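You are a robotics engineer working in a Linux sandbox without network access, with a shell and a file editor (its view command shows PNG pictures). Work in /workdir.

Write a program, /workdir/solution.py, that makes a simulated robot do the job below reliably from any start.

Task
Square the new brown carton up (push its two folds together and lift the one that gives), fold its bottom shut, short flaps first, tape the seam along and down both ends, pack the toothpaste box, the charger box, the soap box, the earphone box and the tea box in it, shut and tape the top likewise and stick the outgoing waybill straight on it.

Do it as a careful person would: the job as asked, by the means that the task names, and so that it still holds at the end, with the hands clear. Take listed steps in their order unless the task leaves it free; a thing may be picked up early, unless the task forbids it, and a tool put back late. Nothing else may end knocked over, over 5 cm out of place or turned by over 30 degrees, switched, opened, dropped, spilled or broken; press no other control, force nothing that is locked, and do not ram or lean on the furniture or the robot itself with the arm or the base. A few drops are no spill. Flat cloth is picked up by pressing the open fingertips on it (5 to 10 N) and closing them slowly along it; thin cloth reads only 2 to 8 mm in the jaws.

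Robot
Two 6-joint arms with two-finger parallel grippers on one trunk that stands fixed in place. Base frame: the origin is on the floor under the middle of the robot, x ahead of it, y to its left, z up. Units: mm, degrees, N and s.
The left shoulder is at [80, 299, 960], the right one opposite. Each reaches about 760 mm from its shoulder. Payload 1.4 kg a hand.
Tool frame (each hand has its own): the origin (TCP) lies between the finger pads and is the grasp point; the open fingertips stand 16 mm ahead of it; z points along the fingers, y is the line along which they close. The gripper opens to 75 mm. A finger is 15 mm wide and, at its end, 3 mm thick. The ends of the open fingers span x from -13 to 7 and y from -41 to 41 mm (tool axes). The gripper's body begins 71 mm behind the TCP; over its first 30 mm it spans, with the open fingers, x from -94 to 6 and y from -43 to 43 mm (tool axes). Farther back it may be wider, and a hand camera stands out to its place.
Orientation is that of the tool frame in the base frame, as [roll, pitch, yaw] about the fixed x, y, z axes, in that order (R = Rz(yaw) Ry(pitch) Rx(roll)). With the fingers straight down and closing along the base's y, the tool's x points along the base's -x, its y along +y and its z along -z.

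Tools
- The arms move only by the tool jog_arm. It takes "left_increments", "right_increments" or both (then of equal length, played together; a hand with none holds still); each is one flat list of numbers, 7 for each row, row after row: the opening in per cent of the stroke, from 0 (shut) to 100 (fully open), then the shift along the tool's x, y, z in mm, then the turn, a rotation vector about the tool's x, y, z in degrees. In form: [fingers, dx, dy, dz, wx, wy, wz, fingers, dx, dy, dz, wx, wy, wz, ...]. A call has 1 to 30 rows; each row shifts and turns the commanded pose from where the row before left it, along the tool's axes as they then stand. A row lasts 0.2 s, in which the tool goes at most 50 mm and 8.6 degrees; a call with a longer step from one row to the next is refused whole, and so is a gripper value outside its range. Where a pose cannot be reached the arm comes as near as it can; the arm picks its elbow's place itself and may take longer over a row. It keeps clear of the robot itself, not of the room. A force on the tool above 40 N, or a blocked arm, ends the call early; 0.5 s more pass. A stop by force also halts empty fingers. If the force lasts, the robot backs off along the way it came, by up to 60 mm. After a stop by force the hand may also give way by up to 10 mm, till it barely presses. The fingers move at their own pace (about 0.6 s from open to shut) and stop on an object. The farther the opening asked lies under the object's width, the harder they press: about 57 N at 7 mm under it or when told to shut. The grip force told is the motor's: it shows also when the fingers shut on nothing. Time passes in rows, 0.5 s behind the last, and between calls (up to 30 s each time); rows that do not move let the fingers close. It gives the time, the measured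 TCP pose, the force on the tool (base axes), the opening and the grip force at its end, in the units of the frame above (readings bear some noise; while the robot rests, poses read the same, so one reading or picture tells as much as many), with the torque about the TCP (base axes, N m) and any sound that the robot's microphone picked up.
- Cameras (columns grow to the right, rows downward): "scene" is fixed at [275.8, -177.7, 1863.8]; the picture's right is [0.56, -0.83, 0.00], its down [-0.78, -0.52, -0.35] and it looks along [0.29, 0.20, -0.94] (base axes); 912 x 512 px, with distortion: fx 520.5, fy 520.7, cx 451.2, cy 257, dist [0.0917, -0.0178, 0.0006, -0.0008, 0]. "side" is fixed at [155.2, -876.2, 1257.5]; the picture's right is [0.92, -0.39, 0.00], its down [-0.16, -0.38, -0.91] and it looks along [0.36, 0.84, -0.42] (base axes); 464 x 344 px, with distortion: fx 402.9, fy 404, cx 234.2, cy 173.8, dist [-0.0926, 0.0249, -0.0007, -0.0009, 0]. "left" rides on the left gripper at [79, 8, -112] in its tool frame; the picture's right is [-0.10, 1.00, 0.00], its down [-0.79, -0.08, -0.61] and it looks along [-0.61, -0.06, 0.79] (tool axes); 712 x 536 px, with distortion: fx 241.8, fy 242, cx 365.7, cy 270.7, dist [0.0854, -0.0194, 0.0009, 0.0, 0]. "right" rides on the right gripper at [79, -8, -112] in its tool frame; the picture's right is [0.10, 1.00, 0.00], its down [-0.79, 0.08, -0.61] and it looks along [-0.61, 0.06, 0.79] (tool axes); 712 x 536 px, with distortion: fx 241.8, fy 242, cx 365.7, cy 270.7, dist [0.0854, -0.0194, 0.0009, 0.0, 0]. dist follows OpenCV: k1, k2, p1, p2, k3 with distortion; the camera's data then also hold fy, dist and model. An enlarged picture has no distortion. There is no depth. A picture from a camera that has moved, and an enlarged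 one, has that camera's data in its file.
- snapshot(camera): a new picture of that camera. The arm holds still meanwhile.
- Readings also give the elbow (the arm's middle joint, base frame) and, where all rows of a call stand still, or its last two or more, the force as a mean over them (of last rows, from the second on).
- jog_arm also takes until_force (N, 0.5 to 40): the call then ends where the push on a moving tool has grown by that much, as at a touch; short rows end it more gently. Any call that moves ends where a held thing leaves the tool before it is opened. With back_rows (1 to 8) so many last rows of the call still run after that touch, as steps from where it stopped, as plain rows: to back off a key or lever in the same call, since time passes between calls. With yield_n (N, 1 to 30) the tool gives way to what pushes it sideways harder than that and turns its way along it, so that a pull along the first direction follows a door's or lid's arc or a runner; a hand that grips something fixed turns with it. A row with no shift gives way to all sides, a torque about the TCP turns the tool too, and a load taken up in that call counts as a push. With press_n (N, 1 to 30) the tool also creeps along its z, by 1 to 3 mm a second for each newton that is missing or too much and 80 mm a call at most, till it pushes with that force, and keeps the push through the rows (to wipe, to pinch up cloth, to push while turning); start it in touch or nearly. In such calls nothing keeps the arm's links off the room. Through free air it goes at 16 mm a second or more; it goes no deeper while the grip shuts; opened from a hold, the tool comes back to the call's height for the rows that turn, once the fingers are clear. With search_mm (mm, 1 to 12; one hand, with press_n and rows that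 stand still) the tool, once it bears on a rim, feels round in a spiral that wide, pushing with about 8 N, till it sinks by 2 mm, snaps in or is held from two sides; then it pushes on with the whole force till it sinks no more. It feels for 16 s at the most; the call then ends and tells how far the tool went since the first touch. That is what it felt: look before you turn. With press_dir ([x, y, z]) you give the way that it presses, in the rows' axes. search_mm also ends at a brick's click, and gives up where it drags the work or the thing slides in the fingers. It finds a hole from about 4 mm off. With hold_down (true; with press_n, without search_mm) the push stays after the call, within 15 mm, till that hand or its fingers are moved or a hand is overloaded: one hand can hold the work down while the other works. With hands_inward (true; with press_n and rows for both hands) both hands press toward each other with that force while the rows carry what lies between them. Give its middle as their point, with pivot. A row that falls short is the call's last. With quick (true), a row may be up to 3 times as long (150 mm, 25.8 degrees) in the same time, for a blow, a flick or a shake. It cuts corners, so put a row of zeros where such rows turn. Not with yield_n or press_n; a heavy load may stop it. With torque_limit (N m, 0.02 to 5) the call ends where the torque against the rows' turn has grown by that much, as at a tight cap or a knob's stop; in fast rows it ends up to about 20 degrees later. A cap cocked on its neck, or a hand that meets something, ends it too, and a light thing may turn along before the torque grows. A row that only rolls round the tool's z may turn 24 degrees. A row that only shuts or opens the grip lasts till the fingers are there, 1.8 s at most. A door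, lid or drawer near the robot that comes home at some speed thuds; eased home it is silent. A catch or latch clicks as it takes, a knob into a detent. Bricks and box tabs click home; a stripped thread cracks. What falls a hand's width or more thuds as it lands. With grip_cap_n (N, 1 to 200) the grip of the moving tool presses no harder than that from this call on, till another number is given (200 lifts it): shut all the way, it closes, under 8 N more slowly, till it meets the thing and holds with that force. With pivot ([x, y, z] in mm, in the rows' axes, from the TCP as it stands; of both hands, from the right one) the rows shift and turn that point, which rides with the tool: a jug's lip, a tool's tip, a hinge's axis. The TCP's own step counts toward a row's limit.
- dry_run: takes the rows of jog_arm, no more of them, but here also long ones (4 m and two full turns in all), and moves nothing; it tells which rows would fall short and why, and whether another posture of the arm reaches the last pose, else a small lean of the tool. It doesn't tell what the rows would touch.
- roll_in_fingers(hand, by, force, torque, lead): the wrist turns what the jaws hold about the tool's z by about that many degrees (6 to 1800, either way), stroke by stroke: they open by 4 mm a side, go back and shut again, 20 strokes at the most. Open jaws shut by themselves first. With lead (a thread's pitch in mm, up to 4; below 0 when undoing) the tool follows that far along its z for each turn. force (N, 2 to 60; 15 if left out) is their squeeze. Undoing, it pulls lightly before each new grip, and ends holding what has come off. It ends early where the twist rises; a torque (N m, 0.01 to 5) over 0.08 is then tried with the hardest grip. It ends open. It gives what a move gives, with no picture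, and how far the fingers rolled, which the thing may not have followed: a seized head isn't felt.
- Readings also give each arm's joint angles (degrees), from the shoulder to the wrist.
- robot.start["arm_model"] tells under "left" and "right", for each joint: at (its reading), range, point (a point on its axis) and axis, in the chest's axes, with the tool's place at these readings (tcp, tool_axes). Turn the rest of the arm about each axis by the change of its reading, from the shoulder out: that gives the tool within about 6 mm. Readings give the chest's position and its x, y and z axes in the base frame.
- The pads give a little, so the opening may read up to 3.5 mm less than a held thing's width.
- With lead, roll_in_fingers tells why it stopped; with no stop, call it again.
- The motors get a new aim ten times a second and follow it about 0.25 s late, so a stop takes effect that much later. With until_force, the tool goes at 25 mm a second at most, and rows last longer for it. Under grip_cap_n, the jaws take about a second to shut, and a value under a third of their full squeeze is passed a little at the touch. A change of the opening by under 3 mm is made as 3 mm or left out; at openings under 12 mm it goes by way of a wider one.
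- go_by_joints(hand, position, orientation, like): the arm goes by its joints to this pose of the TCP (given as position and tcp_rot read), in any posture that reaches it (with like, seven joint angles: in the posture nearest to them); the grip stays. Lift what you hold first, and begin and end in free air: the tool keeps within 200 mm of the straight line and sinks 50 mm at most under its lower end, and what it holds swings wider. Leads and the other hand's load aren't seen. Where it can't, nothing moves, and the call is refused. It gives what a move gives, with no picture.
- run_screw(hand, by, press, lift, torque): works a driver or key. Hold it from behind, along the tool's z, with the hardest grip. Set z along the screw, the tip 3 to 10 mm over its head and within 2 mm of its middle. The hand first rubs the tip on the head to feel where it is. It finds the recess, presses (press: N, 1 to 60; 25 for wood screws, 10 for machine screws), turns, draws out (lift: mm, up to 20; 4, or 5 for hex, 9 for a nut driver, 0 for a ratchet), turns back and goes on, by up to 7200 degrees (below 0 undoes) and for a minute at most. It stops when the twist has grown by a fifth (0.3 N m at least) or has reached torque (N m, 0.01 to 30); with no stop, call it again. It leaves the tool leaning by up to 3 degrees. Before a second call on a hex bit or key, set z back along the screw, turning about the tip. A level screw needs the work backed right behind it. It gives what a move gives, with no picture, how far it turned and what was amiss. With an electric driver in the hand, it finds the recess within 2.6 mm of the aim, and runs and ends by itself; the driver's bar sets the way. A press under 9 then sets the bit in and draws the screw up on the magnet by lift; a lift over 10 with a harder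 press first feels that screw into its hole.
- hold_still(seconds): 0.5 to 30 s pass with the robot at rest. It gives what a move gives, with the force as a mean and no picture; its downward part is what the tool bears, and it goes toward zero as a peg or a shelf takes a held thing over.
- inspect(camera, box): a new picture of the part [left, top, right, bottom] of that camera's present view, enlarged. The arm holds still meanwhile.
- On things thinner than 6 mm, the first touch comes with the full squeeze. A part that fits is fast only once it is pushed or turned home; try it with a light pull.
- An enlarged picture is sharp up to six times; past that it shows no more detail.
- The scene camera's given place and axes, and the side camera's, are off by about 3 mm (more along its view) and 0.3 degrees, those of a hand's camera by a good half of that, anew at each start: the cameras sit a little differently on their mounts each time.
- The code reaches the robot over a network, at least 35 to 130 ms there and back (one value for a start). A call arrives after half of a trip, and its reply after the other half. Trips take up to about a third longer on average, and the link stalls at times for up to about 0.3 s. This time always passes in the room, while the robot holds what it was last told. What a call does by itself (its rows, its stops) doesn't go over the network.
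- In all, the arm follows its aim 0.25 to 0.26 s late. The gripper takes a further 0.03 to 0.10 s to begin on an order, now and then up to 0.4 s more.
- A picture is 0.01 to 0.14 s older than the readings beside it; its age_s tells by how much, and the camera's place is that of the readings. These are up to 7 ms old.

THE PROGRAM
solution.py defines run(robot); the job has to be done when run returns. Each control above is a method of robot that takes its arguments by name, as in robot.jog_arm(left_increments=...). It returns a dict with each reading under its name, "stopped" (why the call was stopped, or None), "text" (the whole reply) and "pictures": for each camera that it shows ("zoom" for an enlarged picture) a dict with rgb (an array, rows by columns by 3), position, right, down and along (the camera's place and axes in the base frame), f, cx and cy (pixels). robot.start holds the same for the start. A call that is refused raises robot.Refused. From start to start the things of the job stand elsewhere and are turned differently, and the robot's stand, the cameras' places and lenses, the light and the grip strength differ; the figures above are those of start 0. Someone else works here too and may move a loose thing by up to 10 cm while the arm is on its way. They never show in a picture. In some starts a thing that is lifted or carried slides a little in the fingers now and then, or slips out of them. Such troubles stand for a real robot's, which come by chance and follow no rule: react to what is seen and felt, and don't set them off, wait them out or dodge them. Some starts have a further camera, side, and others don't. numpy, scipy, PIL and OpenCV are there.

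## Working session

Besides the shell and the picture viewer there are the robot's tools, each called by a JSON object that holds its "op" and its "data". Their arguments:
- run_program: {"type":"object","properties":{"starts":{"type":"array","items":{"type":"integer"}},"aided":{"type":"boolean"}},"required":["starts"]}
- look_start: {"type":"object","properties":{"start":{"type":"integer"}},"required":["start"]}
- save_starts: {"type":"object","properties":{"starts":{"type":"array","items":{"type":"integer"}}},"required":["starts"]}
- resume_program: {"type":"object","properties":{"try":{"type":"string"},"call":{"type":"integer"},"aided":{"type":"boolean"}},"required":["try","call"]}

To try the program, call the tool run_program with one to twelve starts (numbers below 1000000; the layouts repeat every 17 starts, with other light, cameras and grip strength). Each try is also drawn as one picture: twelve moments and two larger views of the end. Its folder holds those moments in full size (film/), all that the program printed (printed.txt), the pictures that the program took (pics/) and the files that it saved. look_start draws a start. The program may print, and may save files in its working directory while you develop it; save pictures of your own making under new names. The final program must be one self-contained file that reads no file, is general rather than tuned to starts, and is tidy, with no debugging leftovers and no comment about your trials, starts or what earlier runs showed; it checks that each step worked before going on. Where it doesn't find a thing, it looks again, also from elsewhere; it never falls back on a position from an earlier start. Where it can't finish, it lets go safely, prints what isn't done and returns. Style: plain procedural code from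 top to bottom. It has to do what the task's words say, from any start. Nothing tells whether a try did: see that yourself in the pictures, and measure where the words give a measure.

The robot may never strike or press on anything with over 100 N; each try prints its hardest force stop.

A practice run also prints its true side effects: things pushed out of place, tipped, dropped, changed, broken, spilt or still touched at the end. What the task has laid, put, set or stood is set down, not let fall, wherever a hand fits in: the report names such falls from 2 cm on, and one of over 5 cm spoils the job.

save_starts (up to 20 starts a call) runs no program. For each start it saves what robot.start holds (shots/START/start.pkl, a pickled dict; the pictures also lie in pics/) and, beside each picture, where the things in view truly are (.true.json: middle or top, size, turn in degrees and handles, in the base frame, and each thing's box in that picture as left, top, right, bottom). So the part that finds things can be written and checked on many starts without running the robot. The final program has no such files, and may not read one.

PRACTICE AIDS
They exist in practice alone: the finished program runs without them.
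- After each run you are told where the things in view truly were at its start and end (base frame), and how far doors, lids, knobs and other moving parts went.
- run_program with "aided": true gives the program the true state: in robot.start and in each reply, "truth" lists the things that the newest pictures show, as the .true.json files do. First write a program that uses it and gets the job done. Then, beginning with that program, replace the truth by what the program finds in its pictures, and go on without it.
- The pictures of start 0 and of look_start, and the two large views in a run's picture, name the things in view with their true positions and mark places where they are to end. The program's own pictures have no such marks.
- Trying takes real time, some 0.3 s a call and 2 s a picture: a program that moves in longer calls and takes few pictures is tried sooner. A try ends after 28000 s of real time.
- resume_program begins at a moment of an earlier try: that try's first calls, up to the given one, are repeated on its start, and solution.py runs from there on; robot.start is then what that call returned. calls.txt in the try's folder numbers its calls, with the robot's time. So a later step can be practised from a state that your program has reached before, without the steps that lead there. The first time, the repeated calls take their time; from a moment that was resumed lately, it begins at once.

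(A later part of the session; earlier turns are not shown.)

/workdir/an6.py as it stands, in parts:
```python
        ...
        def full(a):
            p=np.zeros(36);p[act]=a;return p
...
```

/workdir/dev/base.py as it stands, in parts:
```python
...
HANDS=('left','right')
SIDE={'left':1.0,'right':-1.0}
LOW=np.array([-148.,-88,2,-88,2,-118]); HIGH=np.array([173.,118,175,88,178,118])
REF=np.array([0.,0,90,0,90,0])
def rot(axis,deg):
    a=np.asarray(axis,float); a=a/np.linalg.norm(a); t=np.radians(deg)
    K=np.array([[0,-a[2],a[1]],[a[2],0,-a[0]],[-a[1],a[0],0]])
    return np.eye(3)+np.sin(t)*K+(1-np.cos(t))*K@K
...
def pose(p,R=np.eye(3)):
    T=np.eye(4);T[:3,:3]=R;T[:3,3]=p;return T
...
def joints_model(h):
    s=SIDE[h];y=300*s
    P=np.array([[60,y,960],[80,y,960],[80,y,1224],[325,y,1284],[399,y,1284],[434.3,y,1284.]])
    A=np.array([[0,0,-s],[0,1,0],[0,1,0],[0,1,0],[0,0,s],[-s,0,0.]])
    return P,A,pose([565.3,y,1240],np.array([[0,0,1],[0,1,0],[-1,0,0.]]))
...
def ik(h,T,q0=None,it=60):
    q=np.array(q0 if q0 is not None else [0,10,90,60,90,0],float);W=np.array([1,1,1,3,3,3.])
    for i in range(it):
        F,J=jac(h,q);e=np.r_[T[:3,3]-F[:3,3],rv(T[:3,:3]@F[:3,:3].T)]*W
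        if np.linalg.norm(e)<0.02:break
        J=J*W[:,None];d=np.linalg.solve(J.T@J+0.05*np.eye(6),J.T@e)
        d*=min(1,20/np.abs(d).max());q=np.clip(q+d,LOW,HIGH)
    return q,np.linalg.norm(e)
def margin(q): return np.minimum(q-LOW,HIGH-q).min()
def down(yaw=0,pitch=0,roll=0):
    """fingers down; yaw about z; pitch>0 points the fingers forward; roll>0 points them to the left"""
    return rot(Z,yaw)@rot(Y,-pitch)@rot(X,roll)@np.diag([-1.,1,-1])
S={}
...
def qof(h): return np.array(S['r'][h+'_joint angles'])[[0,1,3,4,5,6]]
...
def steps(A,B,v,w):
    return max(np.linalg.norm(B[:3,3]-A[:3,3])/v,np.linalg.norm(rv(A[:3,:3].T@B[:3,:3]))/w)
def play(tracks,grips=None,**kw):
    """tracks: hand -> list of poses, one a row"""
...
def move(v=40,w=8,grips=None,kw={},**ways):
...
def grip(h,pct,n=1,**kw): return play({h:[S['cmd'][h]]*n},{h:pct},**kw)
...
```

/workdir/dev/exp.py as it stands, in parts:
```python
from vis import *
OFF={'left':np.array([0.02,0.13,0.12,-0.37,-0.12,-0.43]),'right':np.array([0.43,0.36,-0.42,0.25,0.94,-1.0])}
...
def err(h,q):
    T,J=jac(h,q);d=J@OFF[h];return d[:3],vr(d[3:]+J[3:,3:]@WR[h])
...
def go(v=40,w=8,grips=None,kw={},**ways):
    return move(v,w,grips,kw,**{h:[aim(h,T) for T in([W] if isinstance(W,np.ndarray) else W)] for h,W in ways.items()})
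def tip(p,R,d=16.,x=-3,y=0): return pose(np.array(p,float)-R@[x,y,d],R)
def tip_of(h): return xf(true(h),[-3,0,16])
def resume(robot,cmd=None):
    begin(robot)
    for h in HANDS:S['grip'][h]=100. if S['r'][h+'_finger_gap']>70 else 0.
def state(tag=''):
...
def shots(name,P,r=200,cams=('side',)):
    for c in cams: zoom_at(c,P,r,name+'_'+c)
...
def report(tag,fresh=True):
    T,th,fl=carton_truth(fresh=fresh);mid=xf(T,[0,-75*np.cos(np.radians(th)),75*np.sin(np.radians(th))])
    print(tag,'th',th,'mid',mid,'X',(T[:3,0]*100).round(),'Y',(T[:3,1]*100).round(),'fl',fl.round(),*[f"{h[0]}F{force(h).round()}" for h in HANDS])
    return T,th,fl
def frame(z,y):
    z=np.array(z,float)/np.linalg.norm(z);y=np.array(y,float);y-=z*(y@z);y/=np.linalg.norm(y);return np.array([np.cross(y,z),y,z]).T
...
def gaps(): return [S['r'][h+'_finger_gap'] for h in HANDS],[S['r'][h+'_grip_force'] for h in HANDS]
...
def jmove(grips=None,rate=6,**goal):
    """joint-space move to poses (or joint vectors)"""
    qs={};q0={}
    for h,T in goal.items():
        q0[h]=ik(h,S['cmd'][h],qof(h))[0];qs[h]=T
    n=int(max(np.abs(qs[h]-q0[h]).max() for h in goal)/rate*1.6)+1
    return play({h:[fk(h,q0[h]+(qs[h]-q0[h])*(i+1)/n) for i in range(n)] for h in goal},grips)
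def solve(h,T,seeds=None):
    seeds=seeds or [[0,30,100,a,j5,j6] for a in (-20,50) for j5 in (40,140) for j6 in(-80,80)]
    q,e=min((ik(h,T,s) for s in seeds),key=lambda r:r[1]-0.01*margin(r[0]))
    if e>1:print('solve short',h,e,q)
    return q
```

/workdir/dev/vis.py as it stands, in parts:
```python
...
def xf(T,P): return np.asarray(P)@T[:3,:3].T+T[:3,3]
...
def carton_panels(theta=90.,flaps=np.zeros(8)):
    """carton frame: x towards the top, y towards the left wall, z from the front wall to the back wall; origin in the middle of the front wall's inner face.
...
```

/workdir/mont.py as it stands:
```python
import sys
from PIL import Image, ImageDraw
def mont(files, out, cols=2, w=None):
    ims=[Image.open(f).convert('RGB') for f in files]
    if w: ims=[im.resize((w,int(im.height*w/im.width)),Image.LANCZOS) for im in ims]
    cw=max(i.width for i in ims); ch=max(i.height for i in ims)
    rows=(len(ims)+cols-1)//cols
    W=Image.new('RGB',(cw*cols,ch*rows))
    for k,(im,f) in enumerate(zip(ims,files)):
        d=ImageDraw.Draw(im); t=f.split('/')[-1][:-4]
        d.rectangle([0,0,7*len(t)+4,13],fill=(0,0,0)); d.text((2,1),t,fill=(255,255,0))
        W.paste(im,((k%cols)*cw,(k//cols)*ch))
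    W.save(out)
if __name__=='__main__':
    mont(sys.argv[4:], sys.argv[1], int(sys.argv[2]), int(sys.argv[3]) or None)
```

```bash
cd /workdir; cat >> dev/exp.py <<'EOF'
def flap_frame(k,th,phi,end=-1):
    """frame on a flap's mid-plane at the middle of its crease: x along the crease, y outward normal, z towards the free edge (carton frame). k: 0 front,1 back,2 left,3 right"""
    d=np.array([0,-np.cos(np.radians(th)),np.sin(np.radians(th))])*150
    a,b=np.array([0,110.,0]),np.array([0,-110.,0]);p,q,H=[(a,b,50.5),(b+d,a+d,50.5),(a+d,a,47),(b,b+d,47)][k]
    e=(q-p)/np.linalg.norm(q-p);n=np.cross(X,e);t=np.radians(phi);u=end*X*np.cos(t)-n*np.sin(t);m=n*np.cos(t)+end*X*np.sin(t)
    return pose((p+q)/2+end*H*X+1.75*m,frame(u,m))
def flap_pinch(k,th,phi,alpha,flip,along=0,reach=55,end=-1):
    return flap_frame(k,th,phi,end)@pose([along,0,reach],rot(Y,alpha)@frame(-Z,flip*Y))
def qpath(h,Ts,q0=None):
    q=solve(h,Ts[0]) if q0 is None else q0;out=[]
    for T in Ts:
        q,e=ik(h,T,q);out.append((q,e))
    return np.array([o[0] for o in out]),np.array([o[1] for o in out])
def tipped(mid,yaw,a,lift=0,th=90):
    """carton pose: middle over mid, tipped by a (90 = bottom up), lowest corner `lift` over the table"""
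    R=rot(Z,yaw)@rot(Y,a);P=carton_panels(th).reshape(-1,3);c=np.array([0,-75*np.cos(np.radians(th)),75*np.sin(np.radians(th))])
    z=750+lift-((P-c)@R.T)[:,2].min()
    return pose(np.array([mid[0],mid[1],z])-R@c,R)
EOF
cat > t1.py <<'EOF'
import sys; sys.path.insert(0,'/workdir/dev')
from exp import *
for h in HANDS:
  for alpha in(-30,30):
    for flip in(1,-1):
        Ts=[]
        for t in np.linspace(0,1,7):
            T=tipped(np.array([513,22])*(1-t)+np.array([400,-20])*t,4-50*t,90*t,0,80)
            Ts.append(T@flap_pinch(1,80,-25*(1-t),alpha,flip))
        Q,E=qpath(h,Ts)
        print(h,alpha,flip,E.round(),[round(margin(q)) for q in Q]);
        if E.max()<5: print(Q,Ts[0],Ts[-1])
EOF
python3 t1.py
```

```text
left -30 1 [ 0.  0.  0.  0.  0. 25. 62.] [40, 49, 48, 42, 20, 0, 0]
left -30 -1 [ 0.  0.  0.  0.  0. 42. 60.] [11, 13, 17, 24, 21, 2, 7]
left 30 1 [ 0.  0.  0. 15. 57. 61. 67.] [1, 15, 12, 0, 1, 5, 6]
solve short left 169.91902691841165 [  60.6   39.8   88.7   70.5  157.9 -118. ]
left 30 -1 [170. 256. 316. 359. 394. 422. 498.] [0, 0, 0, 0, 0, 0, 0]
solve short right 121.77246912734535 [ 58.5  28.8 102.4  39.7 158.4 118. ]
right -30 1 [122. 167. 147. 166. 195. 224. 245.] [0, 0, 0, 0, 0, 0, 0]
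right -30 -1 [  0.  75.  98. 122. 142. 156. 164.] [19, 0, 4, 6, 6, 6, 5]
right 30 1 [  0.   0.  20.  54.  84. 110. 133.] [16, 5, 0, 0, 0, 0, 0]
right 30 -1 [0. 0. 0. 0. 0. 0. 0.] [37, 55, 69, 50, 39, 35, 40]
[[ 49.9  15.1 137.8 -40.9 102.5 -71.9]
 [ 50.8   9.1 120.2  -7.4 106.9 -59.9]
 [ 48.9  11.8 100.7  18.5 106.5 -48.1]
 [ 45.1  17.2  83.7  37.6 102.9 -37.7]
 [ 40.1  21.5  73.3  49.3  97.1 -28.8]
 [ 34.2  22.3  73.4  52.6  90.  -21. ]
 [ 27.8  19.6  83.4  48.   82.  -14.1]] [[  0.5  -0.4   0.7 414.5]
 [ -0.8  -0.    0.6   2.1]
 [ -0.2  -0.9  -0.4 926.1]
 [  0.    0.    0.    1. ]] [[ -0.6  -0.7   0.4 443.2]
 [ -0.6   0.7   0.3 -83.4]
 [ -0.5  -0.   -0.9 981.5]
 [  0.    0.    0.    1. ]]
```

```bash
cd /workdir; cat > solution.py <<'EOF'
import sys; sys.path.insert(0,'/workdir/dev')
from exp import *
def run(robot):
    resume(robot)
    T,th,fl=report('now');mid=xf(T,[0,-75*np.cos(np.radians(th)),75*np.sin(np.radians(th))]);yaw=np.degrees(np.arctan2(T[1,0],T[0,0]))
    G=T@flap_pinch(1,th,-10,30,-1)
    jmove({'right':60,'left':0},right=solve('right',G@pose([0,0,-70])),left=solve('left',pose([250,330,1000],down())))
    go(v=15,right=G);grip('right',0,4);print(gaps());report('pinched')
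    shots('a',[480,30,850],260,('side',))
    for i,t in enumerate(np.linspace(0,1,7)[1:]):
        C=tipped(mid[:2]*(1-t)+np.array([400,-20])*t,yaw*(1-t)-46*t,90*t,0,82)
        go(v=12,w=3,right=C@flap_pinch(1,82,-10*(1-t),30,-1));report('t%d'%i)
        if i in(1,3,5):shots('s%d'%i,[450,0,850],260,('side',))
    grip('right',50,4);move(v=15,right=S['cmd']['right']@pose([0,0,-60]));report('free')
    shots('e',[420,0,850],260,('side','scene'))
EOF
```

```text
(no output)
```

{"op": "resume_program", "data": {"try": "022_start16", "call": 70, "aided": true}}

```text
start 16: the program ran to its end; ended at 119 s after 38 calls; force stops 0; side effects: none; picture: runs/024_start16/film.png
truly, at the start (base frame, mm): new brown carton middle [500.0, 110.0, 752.0], turned -90.0 degrees; toothpaste box middle [378.0, 442.0, 767.0], turned -103.0 degrees; new brown carton inside top [455.0, 110.0, 828.0], turned -90.0 degrees; charger box middle [420.0, 312.0, 767.0], turned 28.0 degrees; soap box middle [568.0, 400.0, 765.0], turned 120.0 degrees; earphone box middle [683.0, 219.0, 764.0], turned 124.0 degrees; tea box middle [666.0, 398.0, 770.0], turned -55.0 degrees; outgoing waybill middle [490.0, -405.0, 825.0], turned -90.0 degrees; new brown carton back bottom flap middle [411.0, -40.0, 761.0], turned to 0.0 degrees (shut 90.0, open 0.0); new brown carton left bottom flap middle [415.0, 145.0, 758.0], turned to 0.0 degrees (shut 90.0, open 0.0); new brown carton right bottom flap middle [415.0, -75.0, 754.0], turned to -0.0 degrees (shut 90.0, open 0.0); new brown carton front bottom flap middle [411.0, 110.0, 752.0], turned to 0.0 degrees (shut 90.0, open 0.0); new brown carton left wall middle [500.0, 145.0, 758.0], turned to 2.0 degrees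 (shut 90.0, open 0.0); new brown carton back wall middle [500.0, -40.0, 761.0], turned to 178.0 degrees (shut 90.0, open 0.0); new brown carton right wall middle [500.0, -75.0, 754.0], turned to 2.0 degrees (shut 90.0, open 0.0); door lever middle [189.0, 572.0, 1021.0], turned to -0.0 degrees (shut 0.0, open 40.0)
truly, at the end (base frame, mm): new brown carton middle [507.0, 45.0, 752.0], turned -91.0 degrees; toothpaste box middle [378.0, 442.0, 767.0], turned -103.0 degrees; new brown carton inside top [463.0, 46.0, 828.0], turned -91.0 degrees; charger box middle [420.0, 312.0, 767.0], turned 28.0 degrees; soap box middle [568.0, 400.0, 765.0], turned 120.0 degrees; earphone box middle [683.0, 219.0, 764.0], turned 124.0 degrees; tea box middle [666.0, 398.0, 770.0], turned -55.0 degrees; outgoing waybill middle [490.0, -405.0, 825.0], turned -90.0 degrees; new brown carton back bottom flap middle [417.0, -39.0, 878.0], turned to 1.6 degrees (shut 90.0, open 0.0); new brown carton back wall middle [506.0, -40.0, 879.0], turned to 124.7 degrees (shut 90.0, open 0.0); new brown carton right bottom flap middle [420.0, -108.0, 814.0], turned to -0.0 degrees (shut 90.0, open 0.0); new brown carton right wall middle [505.0, -109.0, 814.0], turned to 55.3 degrees (shut 90.0, open 0.0); new brown carton back top flap middle [595.0, -41.0, 879.0], turned to 0.0 degrees (shut 90.0, open 0.0); door lever middle [189.0, 572.0, 1021.0], turned to -0.0 degrees (shut 0.0, open 40.0); new brown carton right top flap middle [590.0, -110.0, 814.0], turned to -0.0 degrees (shut 90.0, open 0.0); new brown carton left bottom flap middle [423.0, 115.0, 816.0], turned to 0.2 degrees (shut 90.0, open 0.0)
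truly, parts that move: new brown carton back bottom flap turns from 90 (shut) to 0 (open) degrees: 0 at the start, 0 to 1.6 on the way, 1.6 at the end; new brown carton left bottom flap turns from 90 (shut) to 0 (open) degrees: 0 at the start, 0 to 0.2 on the way, 0.2 at the end; new brown carton right bottom flap turns from 90 (shut) to 0 (open) degrees: -0 at the start, -0 to -0 on the way, -0 at the end; new brown carton front bottom flap turns from 90 (shut) to 0 (open) degrees: 0 at the start, 0 to 1.3 on the way, 1.3 at the end; new brown carton left wall turns from 90 (shut) to 0 (open) degrees: 2 at the start, 2 to 84.6 on the way, 55.3 at the end; new brown carton back wall turns from 90 (shut) to 0 (open) degrees: 178 at the start, 95.4 to 178 on the way, 124.7 at the end; new brown carton right wall turns from 90 (shut) to 0 (open) degrees: 2 at the start, 2 to 84.6 on the way, 55.3 at the end; door lever turns from 0 (shut) to 40 (open) degrees: -0 at the start, -0 to -0 on the way, -0 at the end
now th 77.0 mid [513.3  22.  826.8] X [100.   8.   0.] Y [ -8. 100.   0.] fl [nan  0.  0. -0. nan  0.  0. nan] lF[-0.  0. -2.] rF[2. 1. 2.]
([0.0, 0.0], [41.1, 41.3])
pinched th 55.3 mid [506.4   2.5 815.3] X [100.  -1.  -0.] Y [  1. 100.  -0.] fl [ 1.  2.  0. -0. nan  0. nan nan] lF[ 3. -0.  1.] rF[-2. -1.  3.]
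t0 th 55.3 mid [506.4   2.5 815.3] X [100.  -1.  -0.] Y [  1. 100.  -0.] fl [ 1.  2.  0. -0. nan  0. nan nan] lF[2. 0. 1.] rF[-1. -4. -2.]
t1 th 55.3 mid [506.4   2.5 815.3] X [100.  -1.  -0.] Y [  1. 100.  -0.] fl [ 1.  2.  0. -0. nan  0. nan nan] lF[ 3. -0.  1.] rF[-3. -3. -3.]
t2 th 55.3 mid [506.5   2.5 815.3] X [100.  -1.   0.] Y [  1. 100.  -0.] fl [nan  2.  0. -0. nan  0. nan nan] lF[4. 1. 2.] rF[-4. -2. -2.]
t3 th 55.3 mid [506.5   2.5 815.3] X [100.  -1.   0.] Y [  1. 100.  -0.] fl [nan  2.  0. -0. nan  0. nan nan] lF[ 2. -0.  1.] rF[-5. -5. -4.]
t4 th 55.3 mid [506.4   2.5 815.3] X [100.  -1.  -0.] Y [  1. 100.  -0.] fl [nan  2.  0. -0. nan  0. nan -0.] lF[2. 0. 1.] rF[-0.  1. -0.]
t5 th 55.3 mid [506.4   2.5 815.3] X [100.  -1.  -0.] Y [  1. 100.  -0.] fl [nan  2.  0. -0. nan  0. nan -0.] lF[ 2. -0.  0.] rF[1. 1. 1.]
free th 55.3 mid [506.4   2.5 815.3] X [100.  -1.  -0.] Y [  1. 100.  -0.] fl [nan  2.  0. -0. nan  0. nan -0.] lF[ 3. -1.  1.] rF[-2.  1. -3.]
```

```bash
cd /workdir; ls runs/024_start16/film runs/024_start16/; tail -40 runs/024_start16/calls.txt | cut -c1-150 | head -20; python3 mont.py view/m.png 2 600 runs/024_start16/a_side.png runs/024_start16/s1_side.png
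```

```text
runs/024_start16/:
a_side.png
calls.txt
e_scene.png
e_side.png
film
film.png
pics
printed.txt
s1_side.png
s3_side.png
s5_side.png
solution.py

runs/024_start16/film:
00_64s.png
01_84s.png
02_92s.png
03_99s.png
04_103s.png
05_105s.png
06_109s.png
07_111s.png
08_113s.png
09_115s.png
10_118s.png
11_119s.png
69 90.9 s jog_arm
70 92.3 s jog_arm
71 92.3 s snapshot
72 92.4 s snapshot
73 99.0 s jog_arm
74 100.2 s jog_arm
75 101.7 s jog_arm
76 103.3 s jog_arm
77 103.3 s snapshot
78 103.4 s snapshot
79 103.4 s snapshot
80 103.5 s inspect
81 105.3 s jog_arm
82 105.4 s snapshot
83 105.4 s snapshot
84 107.2 s jog_arm
85 107.3 s snapshot
86 107.3 s snapshot
87 107.4 s inspect
88 109.2 s jog_arm
```

View /workdir/runs/024_start16/film.png

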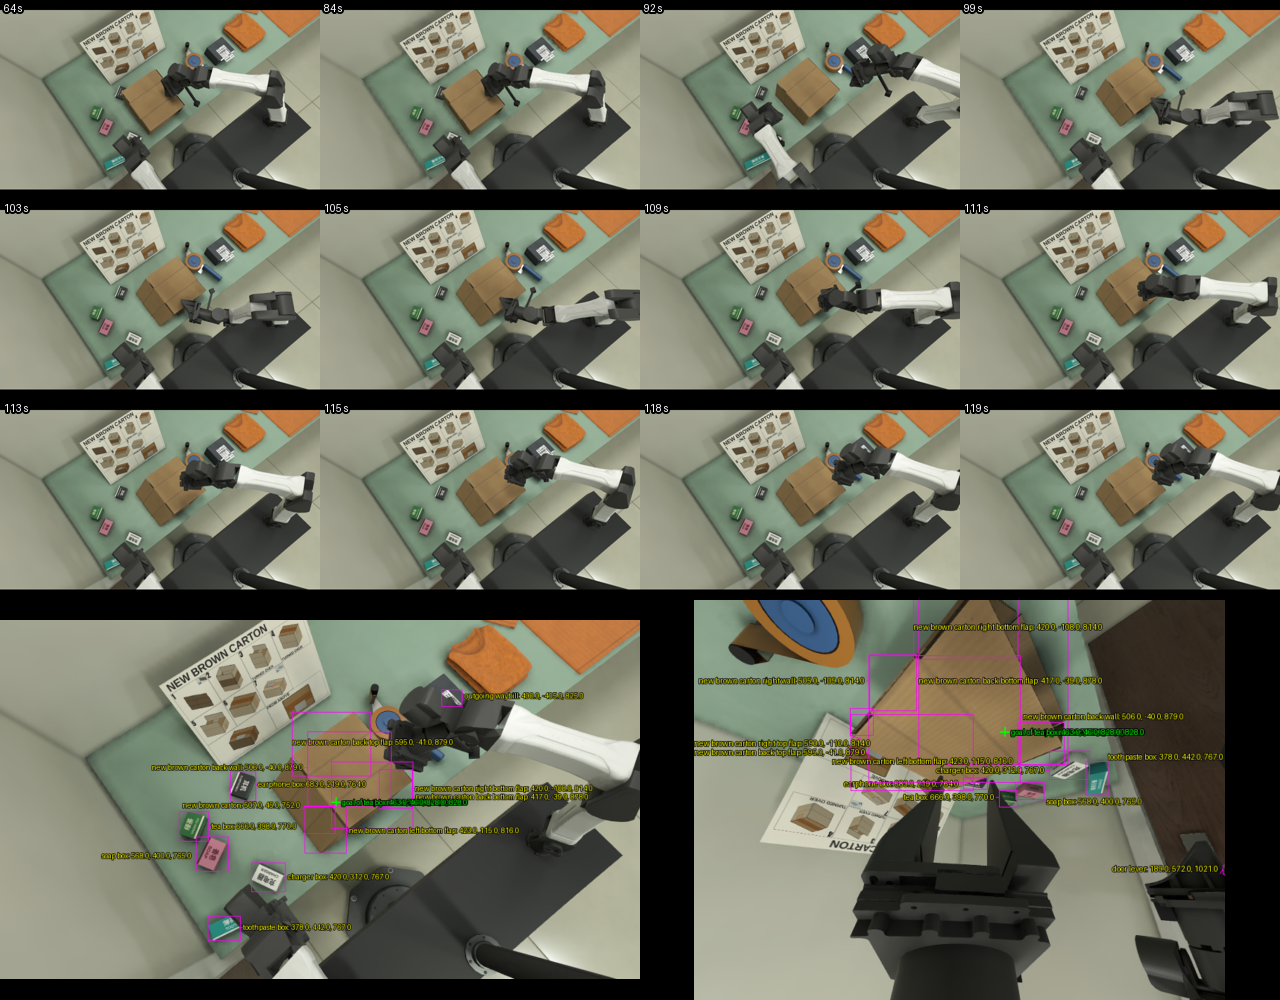

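```bash
cd /workdir; cat > dev/plan.py <<'EOF'
from vis import *
def links(h,Q):
    """for many joint vectors: the frames that ride on the upper arm, the forearm, the wrist and the tool"""
    P,A,T0=joints_model(h);Q=np.atleast_2d(Q);M=np.tile(np.eye(4),(len(Q),1,1));out=[]
    for j in range(6):
        R=Rot.from_rotvec(np.radians(Q[:,j]-REF[j])[:,None]*A[j]).as_matrix()
        D=np.tile(np.eye(4),(len(Q),1,1));D[:,:3,:3]=R;D[:,:3,3]=P[j]-R@P[j];M=M@D;out.append(M)
    return out,M@T0
def hand_balls(gap):
    B=[]
    for s in(-1,1):
        for z in(12,0,-14,-28,-44,-60):
            r=max(4,1.5+0.13*(16-z))
            B+=[(x,s*(gap/2+r-2),z,r) for x in np.arange(7-r,-(12+0.9*(12-z))+r-1,-1.7*r)]
    B+=[(x,y,z,22) for x in(-74,-44,-14) for y in(-24,24) for z in(-92,-116)]
    B+=[(79,0,-118,28),(35,0,-120,15),(-44,0,-140,38),(-44,0,-170,42)]
    return np.array(B,float)
def balls(h,Q,gap=40,extra=None):
    L,T=links(h,Q);P=joints_model(h)[0];H=hand_balls(gap)
    if extra is not None:H=np.r_[H,extra]
    fore=np.linspace(P[2],P[3],6);put=lambda M,p:p@M[:,:3,:3].transpose(0,2,1)+M[:,None,:3,3]
    return np.concatenate([put(T,H[:,:3]),put(L[2],fore)],1),np.r_[H[:,3],np.full(6,42.)]
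def box_of(B):
    E=np.array([B[4]-B[0],B[2]-B[0],B[1]-B[0]]);n=np.linalg.norm(E,axis=1)
    return B.mean(0),(E/n[:,None]).T,n/2
def block(p,yaw,size): return np.array(p,float),rot(Z,yaw),np.array(size)/2
FIXED=[block([500,0,700],0,[900,3000,100]),block([-90,0,840],0,[400,800,110]),block([500,700,1000],0,[1500,300,1000]),block([170,530,1021],0,[130,90,40])]
def clearance(h,Q,boxes,gap=40,extra=None,other=None):
    C,r=balls(h,Q,gap,extra);d=np.full(C.shape[:2],1e3)
    for p,R,half in boxes:
        e=np.abs((C-p)@R)-half;d=np.minimum(d,np.linalg.norm(np.maximum(e,0),axis=2)+np.minimum(e.max(2),0))
    if other is not None:
        O,ro=other;d=np.minimum(d,(np.linalg.norm(C[:,:,None]-O,axis=3)-ro).min(2)-10)
    return (d-r).min(1)
def other_arm(h):
    o=HANDS[h=='left'];C,r=balls(o,qof(o),S['r'][o+'_finger_gap']);k=(r>12)|(np.arange(len(r))%6==0)
    return C[0][k],np.maximum(r[k],14)
def route(h,q0,q1,boxes,gap=40,extra=None,room=25):
    other=other_arm(h);boxes=list(boxes)+FIXED
    f=lambda Q:clearance(h,Q,boxes,gap,extra,other)
    c0,c1=f(np.array([q0,q1]));W=np.array([7,7,6,4,3,1.5])
    def free(a,b):
        Q=np.linspace(a,b,int(np.linalg.norm((b-a)*W)/15)+2)
        need=np.minimum(room,np.minimum(c0-2+0.1*np.linalg.norm((Q-q0)*W,axis=1),c1-2+0.1*np.linalg.norm((Q-q1)*W,axis=1)))
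        return (f(Q)>=need).all()
    if free(q0,q1):return [q0,q1]
    rng=np.random.default_rng(1);t=rng.random((400,1))
    V=np.clip(q0*(1-t)+q1*t+rng.normal(size=(400,6))*rng.uniform(5,35,(400,1)),LOW+5,HIGH-5);V=V[f(V)>room]
    V=V[np.argsort(np.linalg.norm((V-q0)*W,axis=1)+np.linalg.norm((V-q1)*W,axis=1))][:120];A=[];B=[]
    for v in V:
        a,b=free(q0,v),free(v,q1)
        if a and b:return [q0,v,q1]
        if a:A.append(v)
        if b:B.append(v)
    for a in A[:12]:
        for b in B[:12]:
            if free(a,b):return [q0,a,b,q1]
    raise RuntimeError(f'no route {c0} {c1}')
def along(h,way,v=45,w=8):
    rows=[]
    for a,b in zip(way,way[1:]):
        T=links(h,np.linspace(a,b,21))[1]
        n=int(20*max(steps(A,B,v,w) for A,B in zip(T,T[1:])))+1
        rows+=list(links(h,np.linspace(a,b,n+1)[1:])[1])
    return rows
EOF
sed -i 's/^from vis import \*$/from plan import */' dev/exp.py
cat >> dev/exp.py <<'EOF'
def things():
    o=[box_of(B) for B in carton_panels(S['theta'],np.nan_to_num(S['flaps']))@S['carton'][:3,:3].T+S['carton'][:3,3]]
    o+=[block([378,442,767],-103,[145,40,34]),block([420,312,767],28,[75,52,34]),block([568,400,765],120,[80,52,30]),block([683,219,764],124,[72,50,28]),block([666,398,770],-55,[68,50,40])]
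    o+=[block([540,-405,787],0,[130,130,76]),block([850,100,880],0,[60,420,260])]
    if not S.get('gun held'):o+=[block([534,-256,778],10,[320,130,56])]
    return o
def travel(h,T,g=None,like=None,extra=None,room=25,v=45):
    A=aim_q(h,T,like);q0=ik(h,S['cmd'][h],qof(h))[0]
    way=route(h,q0,A,things(),max(S['r'][h+'_finger_gap'],0.75*(g or 0)),extra,room)
    return play({h:along(h,way,v)},None if g is None else {h:g})
def aim_q(h,T,like=None):
    q=solve(h,T,None if like is None else [like]);d,R=err(h,q)
    return ik(h,pose(T[:3,3]-d,R.T@T[:3,:3]),q)[0]
def park(h,g=None): travel(h,pose([200,300*SIDE[h],1010],down()),g)
EOF
cat > solution.py <<'EOF'
import sys; sys.path.insert(0,'/workdir/dev')
from exp import *
def run(robot):
    resume(robot)
    T,th,fl=report('now');mid=xf(T,[0,-75*np.cos(np.radians(th)),75*np.sin(np.radians(th))]);yaw=np.degrees(np.arctan2(T[1,0],T[0,0]))
    G=T@flap_pinch(1,th,-10,30,-1)
    park('left',0);travel('right',G@pose([0,0,-70]),60);report('near')
    go(v=15,right=G);grip('right',0,4);print(gaps());report('pinched')
    shots('a',[480,30,850],260,('side',))
    for i,t in enumerate(np.linspace(0,1,7)[1:]):
        C=tipped(mid[:2]*(1-t)+np.array([400,-20])*t,yaw*(1-t)-46*t,90*t,0,82)
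        go(v=12,w=3,right=C@flap_pinch(1,82,-10*(1-t),30,-1));report('t%d'%i)
        if i in(1,3,5):shots('s%d'%i,[450,0,850],260,('side',))
    grip('right',50,4);move(v=15,right=S['cmd']['right']@pose([0,0,-60]));report('free')
    shots('e',[420,0,850],260,('side','scene'))
EOF
```

```text
(no output)
```

{"op": "resume_program", "data": {"try": "022_start16", "call": 70, "aided": true}}

```text
start 16: the program ran to its end; ended at 120 s after 40 calls; force stops 0; side effects: none; picture: runs/025_start16/film.png
truly, at the start (base frame, mm): new brown carton middle [500.0, 110.0, 752.0], turned -90.0 degrees; toothpaste box middle [378.0, 442.0, 767.0], turned -103.0 degrees; new brown carton inside top [455.0, 110.0, 828.0], turned -90.0 degrees; charger box middle [420.0, 312.0, 767.0], turned 28.0 degrees; soap box middle [568.0, 400.0, 765.0], turned 120.0 degrees; earphone box middle [683.0, 219.0, 764.0], turned 124.0 degrees; tea box middle [666.0, 398.0, 770.0], turned -55.0 degrees; outgoing waybill middle [490.0, -405.0, 825.0], turned -90.0 degrees; new brown carton back bottom flap middle [411.0, -40.0, 761.0], turned to 0.0 degrees (shut 90.0, open 0.0); new brown carton left bottom flap middle [415.0, 145.0, 758.0], turned to 0.0 degrees (shut 90.0, open 0.0); new brown carton right bottom flap middle [415.0, -75.0, 754.0], turned to -0.0 degrees (shut 90.0, open 0.0); new brown carton front bottom flap middle [411.0, 110.0, 752.0], turned to 0.0 degrees (shut 90.0, open 0.0); new brown carton left wall middle [500.0, 145.0, 758.0], turned to 2.0 degrees (shut 90.0, open 0.0); new brown carton back wall middle [500.0, -40.0, 761.0], turned to 178.0 degrees (shut 90.0, open 0.0); new brown carton right wall middle [500.0, -75.0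, 754.0], turned to 2.0 degrees (shut 90.0, open 0.0); door lever middle [189.0, 572.0, 1021.0], turned to -0.0 degrees (shut 0.0, open 40.0)
truly, at the end (base frame, mm): new brown carton middle [410.0, 66.0, 876.0], turned -136.0 degrees; toothpaste box middle [378.0, 442.0, 767.0], turned -103.0 degrees; new brown carton inside top [463.0, 11.0, 921.0], turned -136.0 degrees; charger box middle [420.0, 312.0, 767.0], turned 28.0 degrees; soap box middle [568.0, 400.0, 765.0], turned 120.0 degrees; earphone box middle [683.0, 219.0, 764.0], turned 124.0 degrees; tea box middle [666.0, 398.0, 770.0], turned -55.0 degrees; outgoing waybill middle [490.0, -405.0, 825.0], turned -90.0 degrees; new brown carton back bottom flap middle [454.0, -80.0, 965.0], turned to 1.0 degrees (shut 90.0, open 0.0); new brown carton right bottom flap middle [351.0, -84.0, 961.0], turned to -0.5 degrees (shut 90.0, open 0.0); new brown carton back wall middle [455.0, -80.0, 876.0], turned to 117.9 degrees (shut 90.0, open 0.0); new brown carton right wall middle [352.0, -84.0, 876.0], turned to 62.1 degrees (shut 90.0, open 0.0); new brown carton front bottom flap middle [410.0, 66.0, 965.0], turned to 0.2 degrees (shut 90.0, open 0.0); new brown carton left bottom flap middle [513.0, 70.0, 961.0], turned to 0.2 degrees (shut 90.0, open 0.0); new brown carton back top flap middle [455.0, -80.0, 788.0], turned to 0.0 degrees (shut 90.0, open 0.0); new brown carton right top flap middle [352.0, -84.0, 792.0], turned to -0.0 degrees (shut 90.0, open 0.0)
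truly, parts that move: new brown carton back bottom flap turns from 90 (shut) to 0 (open) degrees: 0 at the start, -7.5 to 1.1 on the way, 1 at the end; new brown carton left bottom flap turns from 90 (shut) to 0 (open) degrees: 0 at the start, 0 to 0.2 on the way, 0.2 at the end; new brown carton right bottom flap turns from 90 (shut) to 0 (open) degrees: -0 at the start, -0.6 to -0 on the way, -0.5 at the end; new brown carton front bottom flap turns from 90 (shut) to 0 (open) degrees: 0 at the start, 0 to 0.2 on the way, 0.2 at the end; new brown carton left wall turns from 90 (shut) to 0 (open) degrees: 2 at the start, 2 to 84.6 on the way, 62.1 at the end; new brown carton back wall turns from 90 (shut) to 0 (open) degrees: 178 at the start, 95.4 to 178 on the way, 117.9 at the end; new brown carton right wall turns from 90 (shut) to 0 (open) degrees: 2 at the start, 2 to 84.6 on the way, 62.1 at the end; door lever turns from 0 (shut) to 40 (open) degrees: -0 at the start, -0 to -0 on the way, -0 at the end
now th 77.0 mid [513.3  22.  826.8] X [100.   8.   0.] Y [ -8. 100.   0.] fl [nan  0.  0. -0. nan  0.  0. nan] lF[-0.  0. -2.] rF[2. 1. 2.]
near th 77.0 mid [513.2  22.  826.8] X [100.   8.  -0.] Y [ -8. 100.   0.] fl [ 0.  0.  0. -0. nan  0. nan nan] lF[ 2. -1.  1.] rF[1. 0. 5.]
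([0.0, 2.6], [41.7, 53.9])
pinched th 76.1 mid [512.5  21.8 828.5] X [100.   6.  -3.] Y [ -6. 100.   0.] fl [ 0. -7.  0. -0. nan  0. nan nan] lF[ 2. -1.  1.] rF[-2. -1.  2.]
t0 th 70.8 mid [501.2  25.9 850.8] X [ 96.  -7. -26.] Y [  7. 100.   0.] fl [ 0. -8.  0. -0. nan  0. nan -0.] lF[ 1. -1.  2.] rF[ 2.  0. -3.]
t1 th 67.5 mid [483.4  26.  872.5] X [ 85. -19. -50.] Y [22. 98. -0.] fl [ 0. -6.  0. -0. nan  0. nan nan] lF[2. 0. 1.] rF[-1. -0. -2.]
t2 th 67.3 mid [463.9  15.1 889.6] X [ 65. -25. -72.] Y [36. 93. -0.] fl [ 0. -3.  0. -0. nan  0. nan nan] lF[2. 0. 1.] rF[-3. -4. -2.]
t3 th 66.6 mid [451.6   6.3 894.5] X [ 45. -25. -86.] Y [49. 87.  0.] fl [ 0. -3.  0. -0. nan  0. nan nan] lF[ 1. -1.  1.] rF[-1. -1. -1.]
t4 th 57.7 mid [454.2  -6.2 889.5] X [ 26. -20. -94.] Y [61. 79.  0.] fl [ 0. -3.  0. -0. nan  0. nan nan] lF[ 2. -0.  1.] rF[-4. -3. -1.]
t5 th 60.1 mid [431.   -6.9 878.6] X [   2.    1. -100.] Y [71. 70.  2.] fl [ 0.  1.  0. -1. nan -0. nan nan] lF[1. 0. 0.] rF[5. 3. 9.]
free th 62.1 mid [432.4  -7.  876.4] X [   0.    0. -100.] Y [72. 70.  0.] fl [ 0.  1.  0. -0. nan  0. nan -0.] lF[ 2. -1.  1.] rF[ 0.  1. -2.]
```

```bash
cd /workdir; grep -n "" runs/025_start16/calls.txt | sed -n '72,84p'; cat > solution.py <<'EOF'
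import sys; sys.path.insert(0,'/workdir/dev')
from exp import *
def run(robot):
    resume(robot)
    T,th,fl=report('now');mid=xf(T,[0,-75*np.cos(np.radians(th)),75*np.sin(np.radians(th))]);yaw=np.degrees(np.arctan2(T[1,0],T[0,0]))
    G=T@flap_pinch(1,th,-10,30,-1)
    park('left',0);travel('right',G@pose([0,0,-70]),60)
    go(v=15,right=G);grip('right',0,4)
    def at(t,lift,u=None):
        u=t if u is None else u
        return tipped(mid[:2]*(1-u)+np.array([390,-70])*u,yaw*(1-u)-80*u,90*t,lift,82)@flap_pinch(1,82,-10*(1-t),30,-1)
    go(v=12,w=3,right=at(0.1,40,0));report('lifted')
    go(v=12,w=3,right=[at(t,40) for t in(0.25,0.5)]);report('half')
    go(v=12,w=3,right=[at(t,40) for t in(0.75,1)]);report('up')
    shots('a',[400,-60,870],260,('side',))
    go(v=6,right=at(1,0));report('down')
    grip('right',50,4);move(v=15,right=S['cmd']['right']@pose([0,0,-60]));T,th,fl=report('free')
    R=down(-40,20)
    near=lambda phi,r=60,o=3:xf(T@flap_frame(3,th,phi),[0,o+1.75,r])
    travel('left',tip(near(-15),R),0)
    for phi in(0,10,20,30,45):
        go(v=6,left=tip(near(phi),R));report('push%d'%phi);print(tip_of('left')-near(phi))
    shots('b',[400,-60,870],260,('side',))
    go(v=6,left=tip(near(-15),R));report('back')
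EOF
```

```text
72:72 92.4 s snapshot
73:73 94.4 s jog_arm
74:74 100.7 s jog_arm
75:75 100.8 s snapshot
76:76 100.8 s snapshot
77:77 102.4 s jog_arm
78:78 104.2 s jog_arm
79:79 104.2 s snapshot
80:80 104.2 s snapshot
81:81 104.3 s snapshot
82:82 104.4 s inspect
83:83 106.3 s jog_arm
84:84 106.3 s snapshot
```

{"op": "resume_program", "data": {"try": "022_start16", "call": 70, "aided": true}}

```text
start 16: the program crashed; ended at 124 s after 25 calls; force stops 0; side effects: none; picture: runs/026_start16/film.png
truly, at the start (base frame, mm): new brown carton middle [500.0, 110.0, 752.0], turned -90.0 degrees; toothpaste box middle [378.0, 442.0, 767.0], turned -103.0 degrees; new brown carton inside top [455.0, 110.0, 828.0], turned -90.0 degrees; charger box middle [420.0, 312.0, 767.0], turned 28.0 degrees; soap box middle [568.0, 400.0, 765.0], turned 120.0 degrees; earphone box middle [683.0, 219.0, 764.0], turned 124.0 degrees; tea box middle [666.0, 398.0, 770.0], turned -55.0 degrees; outgoing waybill middle [490.0, -405.0, 825.0], turned -90.0 degrees; new brown carton back bottom flap middle [411.0, -40.0, 761.0], turned to 0.0 degrees (shut 90.0, open 0.0); new brown carton left bottom flap middle [415.0, 145.0, 758.0], turned to 0.0 degrees (shut 90.0, open 0.0); new brown carton right bottom flap middle [415.0, -75.0, 754.0], turned to -0.0 degrees (shut 90.0, open 0.0); new brown carton front bottom flap middle [411.0, 110.0, 752.0], turned to 0.0 degrees (shut 90.0, open 0.0); new brown carton left wall middle [500.0, 145.0, 758.0], turned to 2.0 degrees (shut 90.0, open 0.0); new brown carton back wall middle [500.0, -40.0, 761.0], turned to 178.0 degrees (shut 90.0, open 0.0); new brown carton right wall middle [500.0, -75.0, 754.0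], turned to 2.0 degrees (shut 90.0, open 0.0); door lever middle [189.0, 572.0, 1021.0], turned to -0.0 degrees (shut 0.0, open 40.0)
truly, at the end (base frame, mm): new brown carton middle [397.0, 6.0, 876.0], turned -169.0 degrees; toothpaste box middle [378.0, 442.0, 767.0], turned -103.0 degrees; new brown carton inside top [411.0, -69.0, 921.0], turned -169.0 degrees; charger box middle [420.0, 312.0, 767.0], turned 28.0 degrees; soap box middle [568.0, 400.0, 765.0], turned 120.0 degrees; earphone box middle [683.0, 219.0, 764.0], turned 124.0 degrees; tea box middle [666.0, 398.0, 770.0], turned -55.0 degrees; outgoing waybill middle [490.0, -405.0, 825.0], turned -90.0 degrees; new brown carton right bottom flap middle [285.0, -90.0, 961.0], turned to -0.0 degrees (shut 90.0, open 0.0); new brown carton back bottom flap middle [392.0, -147.0, 965.0], turned to -0.0 degrees (shut 90.0, open 0.0); new brown carton right wall middle [285.0, -91.0, 876.0], turned to 77.3 degrees (shut 90.0, open 0.0); new brown carton back wall middle [392.0, -147.0, 876.0], turned to 102.7 degrees (shut 90.0, open 0.0); new brown carton front bottom flap middle [397.0, 6.0, 965.0], turned to 0.2 degrees (shut 90.0, open 0.0); new brown carton left bottom flap middle [505.0, -50.0, 961.0], turned to 0.2 degrees (shut 90.0, open 0.0); new brown carton right top flap middle [285.0, -90.0, 792.0], turned to -0.0 degrees (shut 90.0, open 0.0); new brown carton left wall middle [505.0, -50.0, 876.0], turned to 77.3 degrees (shut 90.0, open 0.0)
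truly, parts that move: new brown carton back bottom flap turns from 90 (shut) to 0 (open) degrees: 0 at the start, -7.2 to 0 on the way, -0 at the end; new brown carton left bottom flap turns from 90 (shut) to 0 (open) degrees: 0 at the start, 0 to 0.2 on the way, 0.2 at the end; new brown carton right bottom flap turns from 90 (shut) to 0 (open) degrees: -0 at the start, -0 to -0 on the way, -0 at the end; new brown carton front bottom flap turns from 90 (shut) to 0 (open) degrees: 0 at the start, 0 to 0.2 on the way, 0.2 at the end; new brown carton left wall turns from 90 (shut) to 0 (open) degrees: 2 at the start, 2 to 84.6 on the way, 77.3 at the end; new brown carton back wall turns from 90 (shut) to 0 (open) degrees: 178 at the start, 95.4 to 178 on the way, 102.7 at the end; new brown carton right wall turns from 90 (shut) to 0 (open) degrees: 2 at the start, 2 to 84.6 on the way, 77.3 at the end; door lever turns from 0 (shut) to 40 (open) degrees: -0 at the start, -0 to -0 on the way, -0 at the end
now th 77.0 mid [513.3  22.  826.8] X [100.   8.   0.] Y [ -8. 100.   0.] fl [nan  0.  0. -0. nan  0.  0. nan] lF[-0.  0. -2.] rF[2. 1. 2.]
lifted th 75.5 mid [498.9  23.4 861.3] X [ 95.   5. -30.] Y [ -7. 100.  -3.] fl [ 0. -2.  0. -0. nan  0. nan nan] lF[2. 1. 1.] rF[-0.  2. -5.]
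half th 75.6 mid [444.2 -21.3 922.9] X [ 51. -41. -76.] Y [61. 79. -2.] fl [ 0. -1.  0. -0. nan  0. nan nan] lF[ 2. -1.  1.] rF[-4. -4. -5.]
up th 75.6 mid [385.6 -77.4 890.9] X [  -4.   -6. -100.] Y [98. 19. -5.] fl [ 0. -2.  0. -0. nan  0. nan nan] lF[ 2. -1.  0.] rF[2. 3. 1.]
down th 77.3 mid [393.8 -70.4 876.9] X [   1.   -0. -100.] Y [98. 18.  1.] fl [ 0. -0.  0. -0. nan -0. nan nan] lF[ 1. -1.  1.] rF[2. 1. 8.]
free th 77.3 mid [394.7 -70.4 876.2] X [  -0.   -0. -100.] Y [98. 18. -0.] fl [ 0. -0.  0. -0. nan -0. nan nan] lF[ 1. -0.  1.] rF[-2. -2. -4.]
Traceback (most recent call last):
  File "solution.py", line 20, in run
    travel('left',tip(near(-15),R),0)
    ~~~~~~^^^^^^^^^^^^^^^^^^^^^^^^^^^
  File "/workdir/dev/exp.py", line 123, in travel
    return play({h:along(h,way,v)},None if g is None else {h:g})
  File "/workdir/dev/base.py", line 79, in play
    if 'out of reach' in r['text']: raise RuntimeError([l for l in r['text'].split('\n') if 'out of reach' in l])
                                    ^^^^^^^^^^^^^^^^^^^^^^^^^^^^^^^^^^^^^^^^^^^^^^^^^^^^^^^^^^^^^^^^^^^^^^^^^^^^^
RuntimeError: ['left hand out of reach, approached as far as the arm can: row 11 (row 11: the arm would meet the other arm; short by 17.0 mm and 2.0 degrees)']
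```

```bash
cd /workdir; tail -6 runs/026_start16/calls.txt; sed -i 's/.min(2)-10)/.min(2)-35)/' dev/plan.py; cat > solution.py <<'EOF'
import sys; sys.path.insert(0,'/workdir/dev')
from exp import *
def run(robot):
    resume(robot);S['grip']['right']=50
    T,th,fl=report('free')
    park('right',0)
    R=down(-40,20)
    near=lambda phi,r=60,o=3:xf(T@flap_frame(3,th,phi),[0,o+1.75,r])
    travel('left',tip(near(-15),R),0)
    for phi in(0,10,20,30,45):
        go(v=6,left=tip(near(phi),R));report('push%d'%phi);print(tip_of('left')-near(phi))
    shots('b',[400,-60,870],260,('side',))
    go(v=6,left=tip(near(-15),R));report('back')
EOF
```

```text
90 117.3 s snapshot
91 118.9 s jog_arm
92 120.3 s jog_arm
93 120.4 s snapshot
94 120.4 s snapshot
95 123.9 s jog_arm
```

{"op": "resume_program", "data": {"try": "026_start16", "call": 94, "aided": true}}

```text
start 16: the program ran to its end; ended at 136 s after 23 calls; force stops 0; side effects: none; picture: runs/027_start16/film.png
truly, at the start (base frame, mm): new brown carton middle [500.0, 110.0, 752.0], turned -90.0 degrees; toothpaste box middle [378.0, 442.0, 767.0], turned -103.0 degrees; new brown carton inside top [455.0, 110.0, 828.0], turned -90.0 degrees; charger box middle [420.0, 312.0, 767.0], turned 28.0 degrees; soap box middle [568.0, 400.0, 765.0], turned 120.0 degrees; earphone box middle [683.0, 219.0, 764.0], turned 124.0 degrees; tea box middle [666.0, 398.0, 770.0], turned -55.0 degrees; outgoing waybill middle [490.0, -405.0, 825.0], turned -90.0 degrees; new brown carton back bottom flap middle [411.0, -40.0, 761.0], turned to 0.0 degrees (shut 90.0, open 0.0); new brown carton left bottom flap middle [415.0, 145.0, 758.0], turned to 0.0 degrees (shut 90.0, open 0.0); new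 brown carton right bottom flap middle [415.0, -75.0, 754.0], turned to -0.0 degrees (shut 90.0, open 0.0); new brown carton front bottom flap middle [411.0, 110.0, 752.0], turned to 0.0 degrees (shut 90.0, open 0.0); new brown carton left wall middle [500.0, 145.0, 758.0], turned to 2.0 degrees (shut 90.0, open 0.0); new brown carton back wall middle [500.0, -40.0, 761.0], turned to 178.0 degrees (shut 90.0, open 0.0); new brown carton right wall middle [500.0, -75.0, 754.0], turned to 2.0 degrees (shut 90.0, open 0.0); door lever middle [189.0, 572.0, 1021.0], turned to -0.0 degrees (shut 0.0, open 40.0)
truly, at the end (base frame, mm): new brown carton middle [432.0, 8.0, 876.0], turned -169.0 degrees; toothpaste box middle [378.0, 442.0, 767.0], turned -103.0 degrees; new brown carton inside top [447.0, -67.0, 921.0], turned -169.0 degrees; charger box middle [420.0, 312.0, 767.0], turned 28.0 degrees; soap box middle [568.0, 400.0, 765.0], turned 120.0 degrees; earphone box middle [683.0, 219.0, 764.0], turned 124.0 degrees; tea box middle [666.0, 398.0, 770.0], turned -55.0 degrees; outgoing waybill middle [490.0, -405.0, 825.0], turned -90.0 degrees; new brown carton right bottom flap middle [317.0, -89.0, 961.0], turned to 1.5 degrees (shut 90.0, open 0.0); new brown carton right wall middle [316.0, -90.0, 876.0], turned to 73.2 degrees (shut 90.0, open 0.0); new brown carton back bottom flap middle [419.0, -145.0, 965.0], turned to 0.1 degrees (shut 90.0, open 0.0); new brown carton right top flap middle [316.0, -89.0, 792.0], turned to -0.0 degrees (shut 90.0, open 0.0); new brown carton front bottom flap middle [432.0, 8.0, 965.0], turned to 0.2 degrees (shut 90.0, open 0.0); new brown carton back wall middle [419.0, -145.0, 876.0], turned to 106.8 degrees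 (shut 90.0, open 0.0); new brown carton back top flap middle [418.0, -145.0, 788.0], turned to 0.2 degrees (shut 90.0, open 0.0); new brown carton front top flap middle [432.0, 7.0, 788.0], turned to 1.2 degrees (shut 90.0, open 0.0)
truly, parts that move: new brown carton back bottom flap turns from 90 (shut) to 0 (open) degrees: 0 at the start, -7.2 to 0.1 on the way, 0.1 at the end; new brown carton left bottom flap turns from 90 (shut) to 0 (open) degrees: 0 at the start, 0 to 0.2 on the way, 0.2 at the end; new brown carton right bottom flap turns from 90 (shut) to 0 (open) degrees: -0 at the start, -0 to 4.1 on the way, 1.5 at the end; new brown carton front bottom flap turns from 90 (shut) to 0 (open) degrees: 0 at the start, 0 to 0.2 on the way, 0.2 at the end; new brown carton left wall turns from 90 (shut) to 0 (open) degrees: 2 at the start, 2 to 84.6 on the way, 77 at the end; new brown carton back wall turns from 90 (shut) to 0 (open) degrees: 178 at the start, 95.4 to 178 on the way, 106.8 at the end; new brown carton right wall turns from 90 (shut) to 0 (open) degrees: 2 at the start, 2 to 84.6 on the way, 73.2 at the end; door lever turns from 0 (shut) to 40 (open) degrees: -0 at the start, -0 to -0 on the way, -0 at the end
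free th 77.0 mid [394.7 -70.4 876.2] X [   0.   -0. -100.] Y [98. 19.  0.] fl [ 0.  0.  0. -0. nan -0. nan nan] lF[1. 0. 1.] rF[-0. -1. -2.]
push0 th 77.0 mid [394.6 -70.3 876.4] X [   0.    0. -100.] Y [98. 19.  0.] fl [ 0.  0.  0. -0. nan -0. nan -0.] lF[-3.  5. -4.] rF[1. 1. 1.]
[-4.6  0.9 -2.1]
push10 th 77.0 mid [397.  -70.4 876.3] X [  -0.    0. -100.] Y [98. 19.  0.] fl [ 0.  0.  0.  2. nan -0. nan -0.] lF[-3.  5. -4.] rF[1. 1. 1.]
[-6.8 -0.4 -2.3]
push20 th 76.3 mid [405.5 -70.  876.3] X [  -0.   -0. -100.] Y [98. 20. -0.] fl [ 0.  0.  0.  3. nan  0. nan -0.] lF[-5.  6. -3.] rF[1. 2. 2.]
[-6.4 -0.7 -0.1]
push30 th 74.9 mid [413.2 -69.5 876.3] X [  -0.   -0. -100.] Y [98. 20. -0.] fl [ 0.  0.  0.  4. nan  0. nan -0.] lF[-5.  8. -2.] rF[1. 2. 0.]
[-8.1  0.4  2.3]
push45 th 73.2 mid [425.1 -68.4 876.3] X [   0.    0. -100.] Y [98. 19.  0.] fl [ 0.  0.  0.  4. nan  0. nan -0.] lF[-2.  3.  2.] rF[1. 1. 1.]
[-10.    1.4   8.9]
back th 73.2 mid [425.4 -68.3 876.3] X [  -0.   -0. -100.] Y [98. 20. -0.] fl [ 0.  0. nan  2.  1.  0. nan -0.] lF[ 3. -5.  2.] rF[2. 0. 1.]
```

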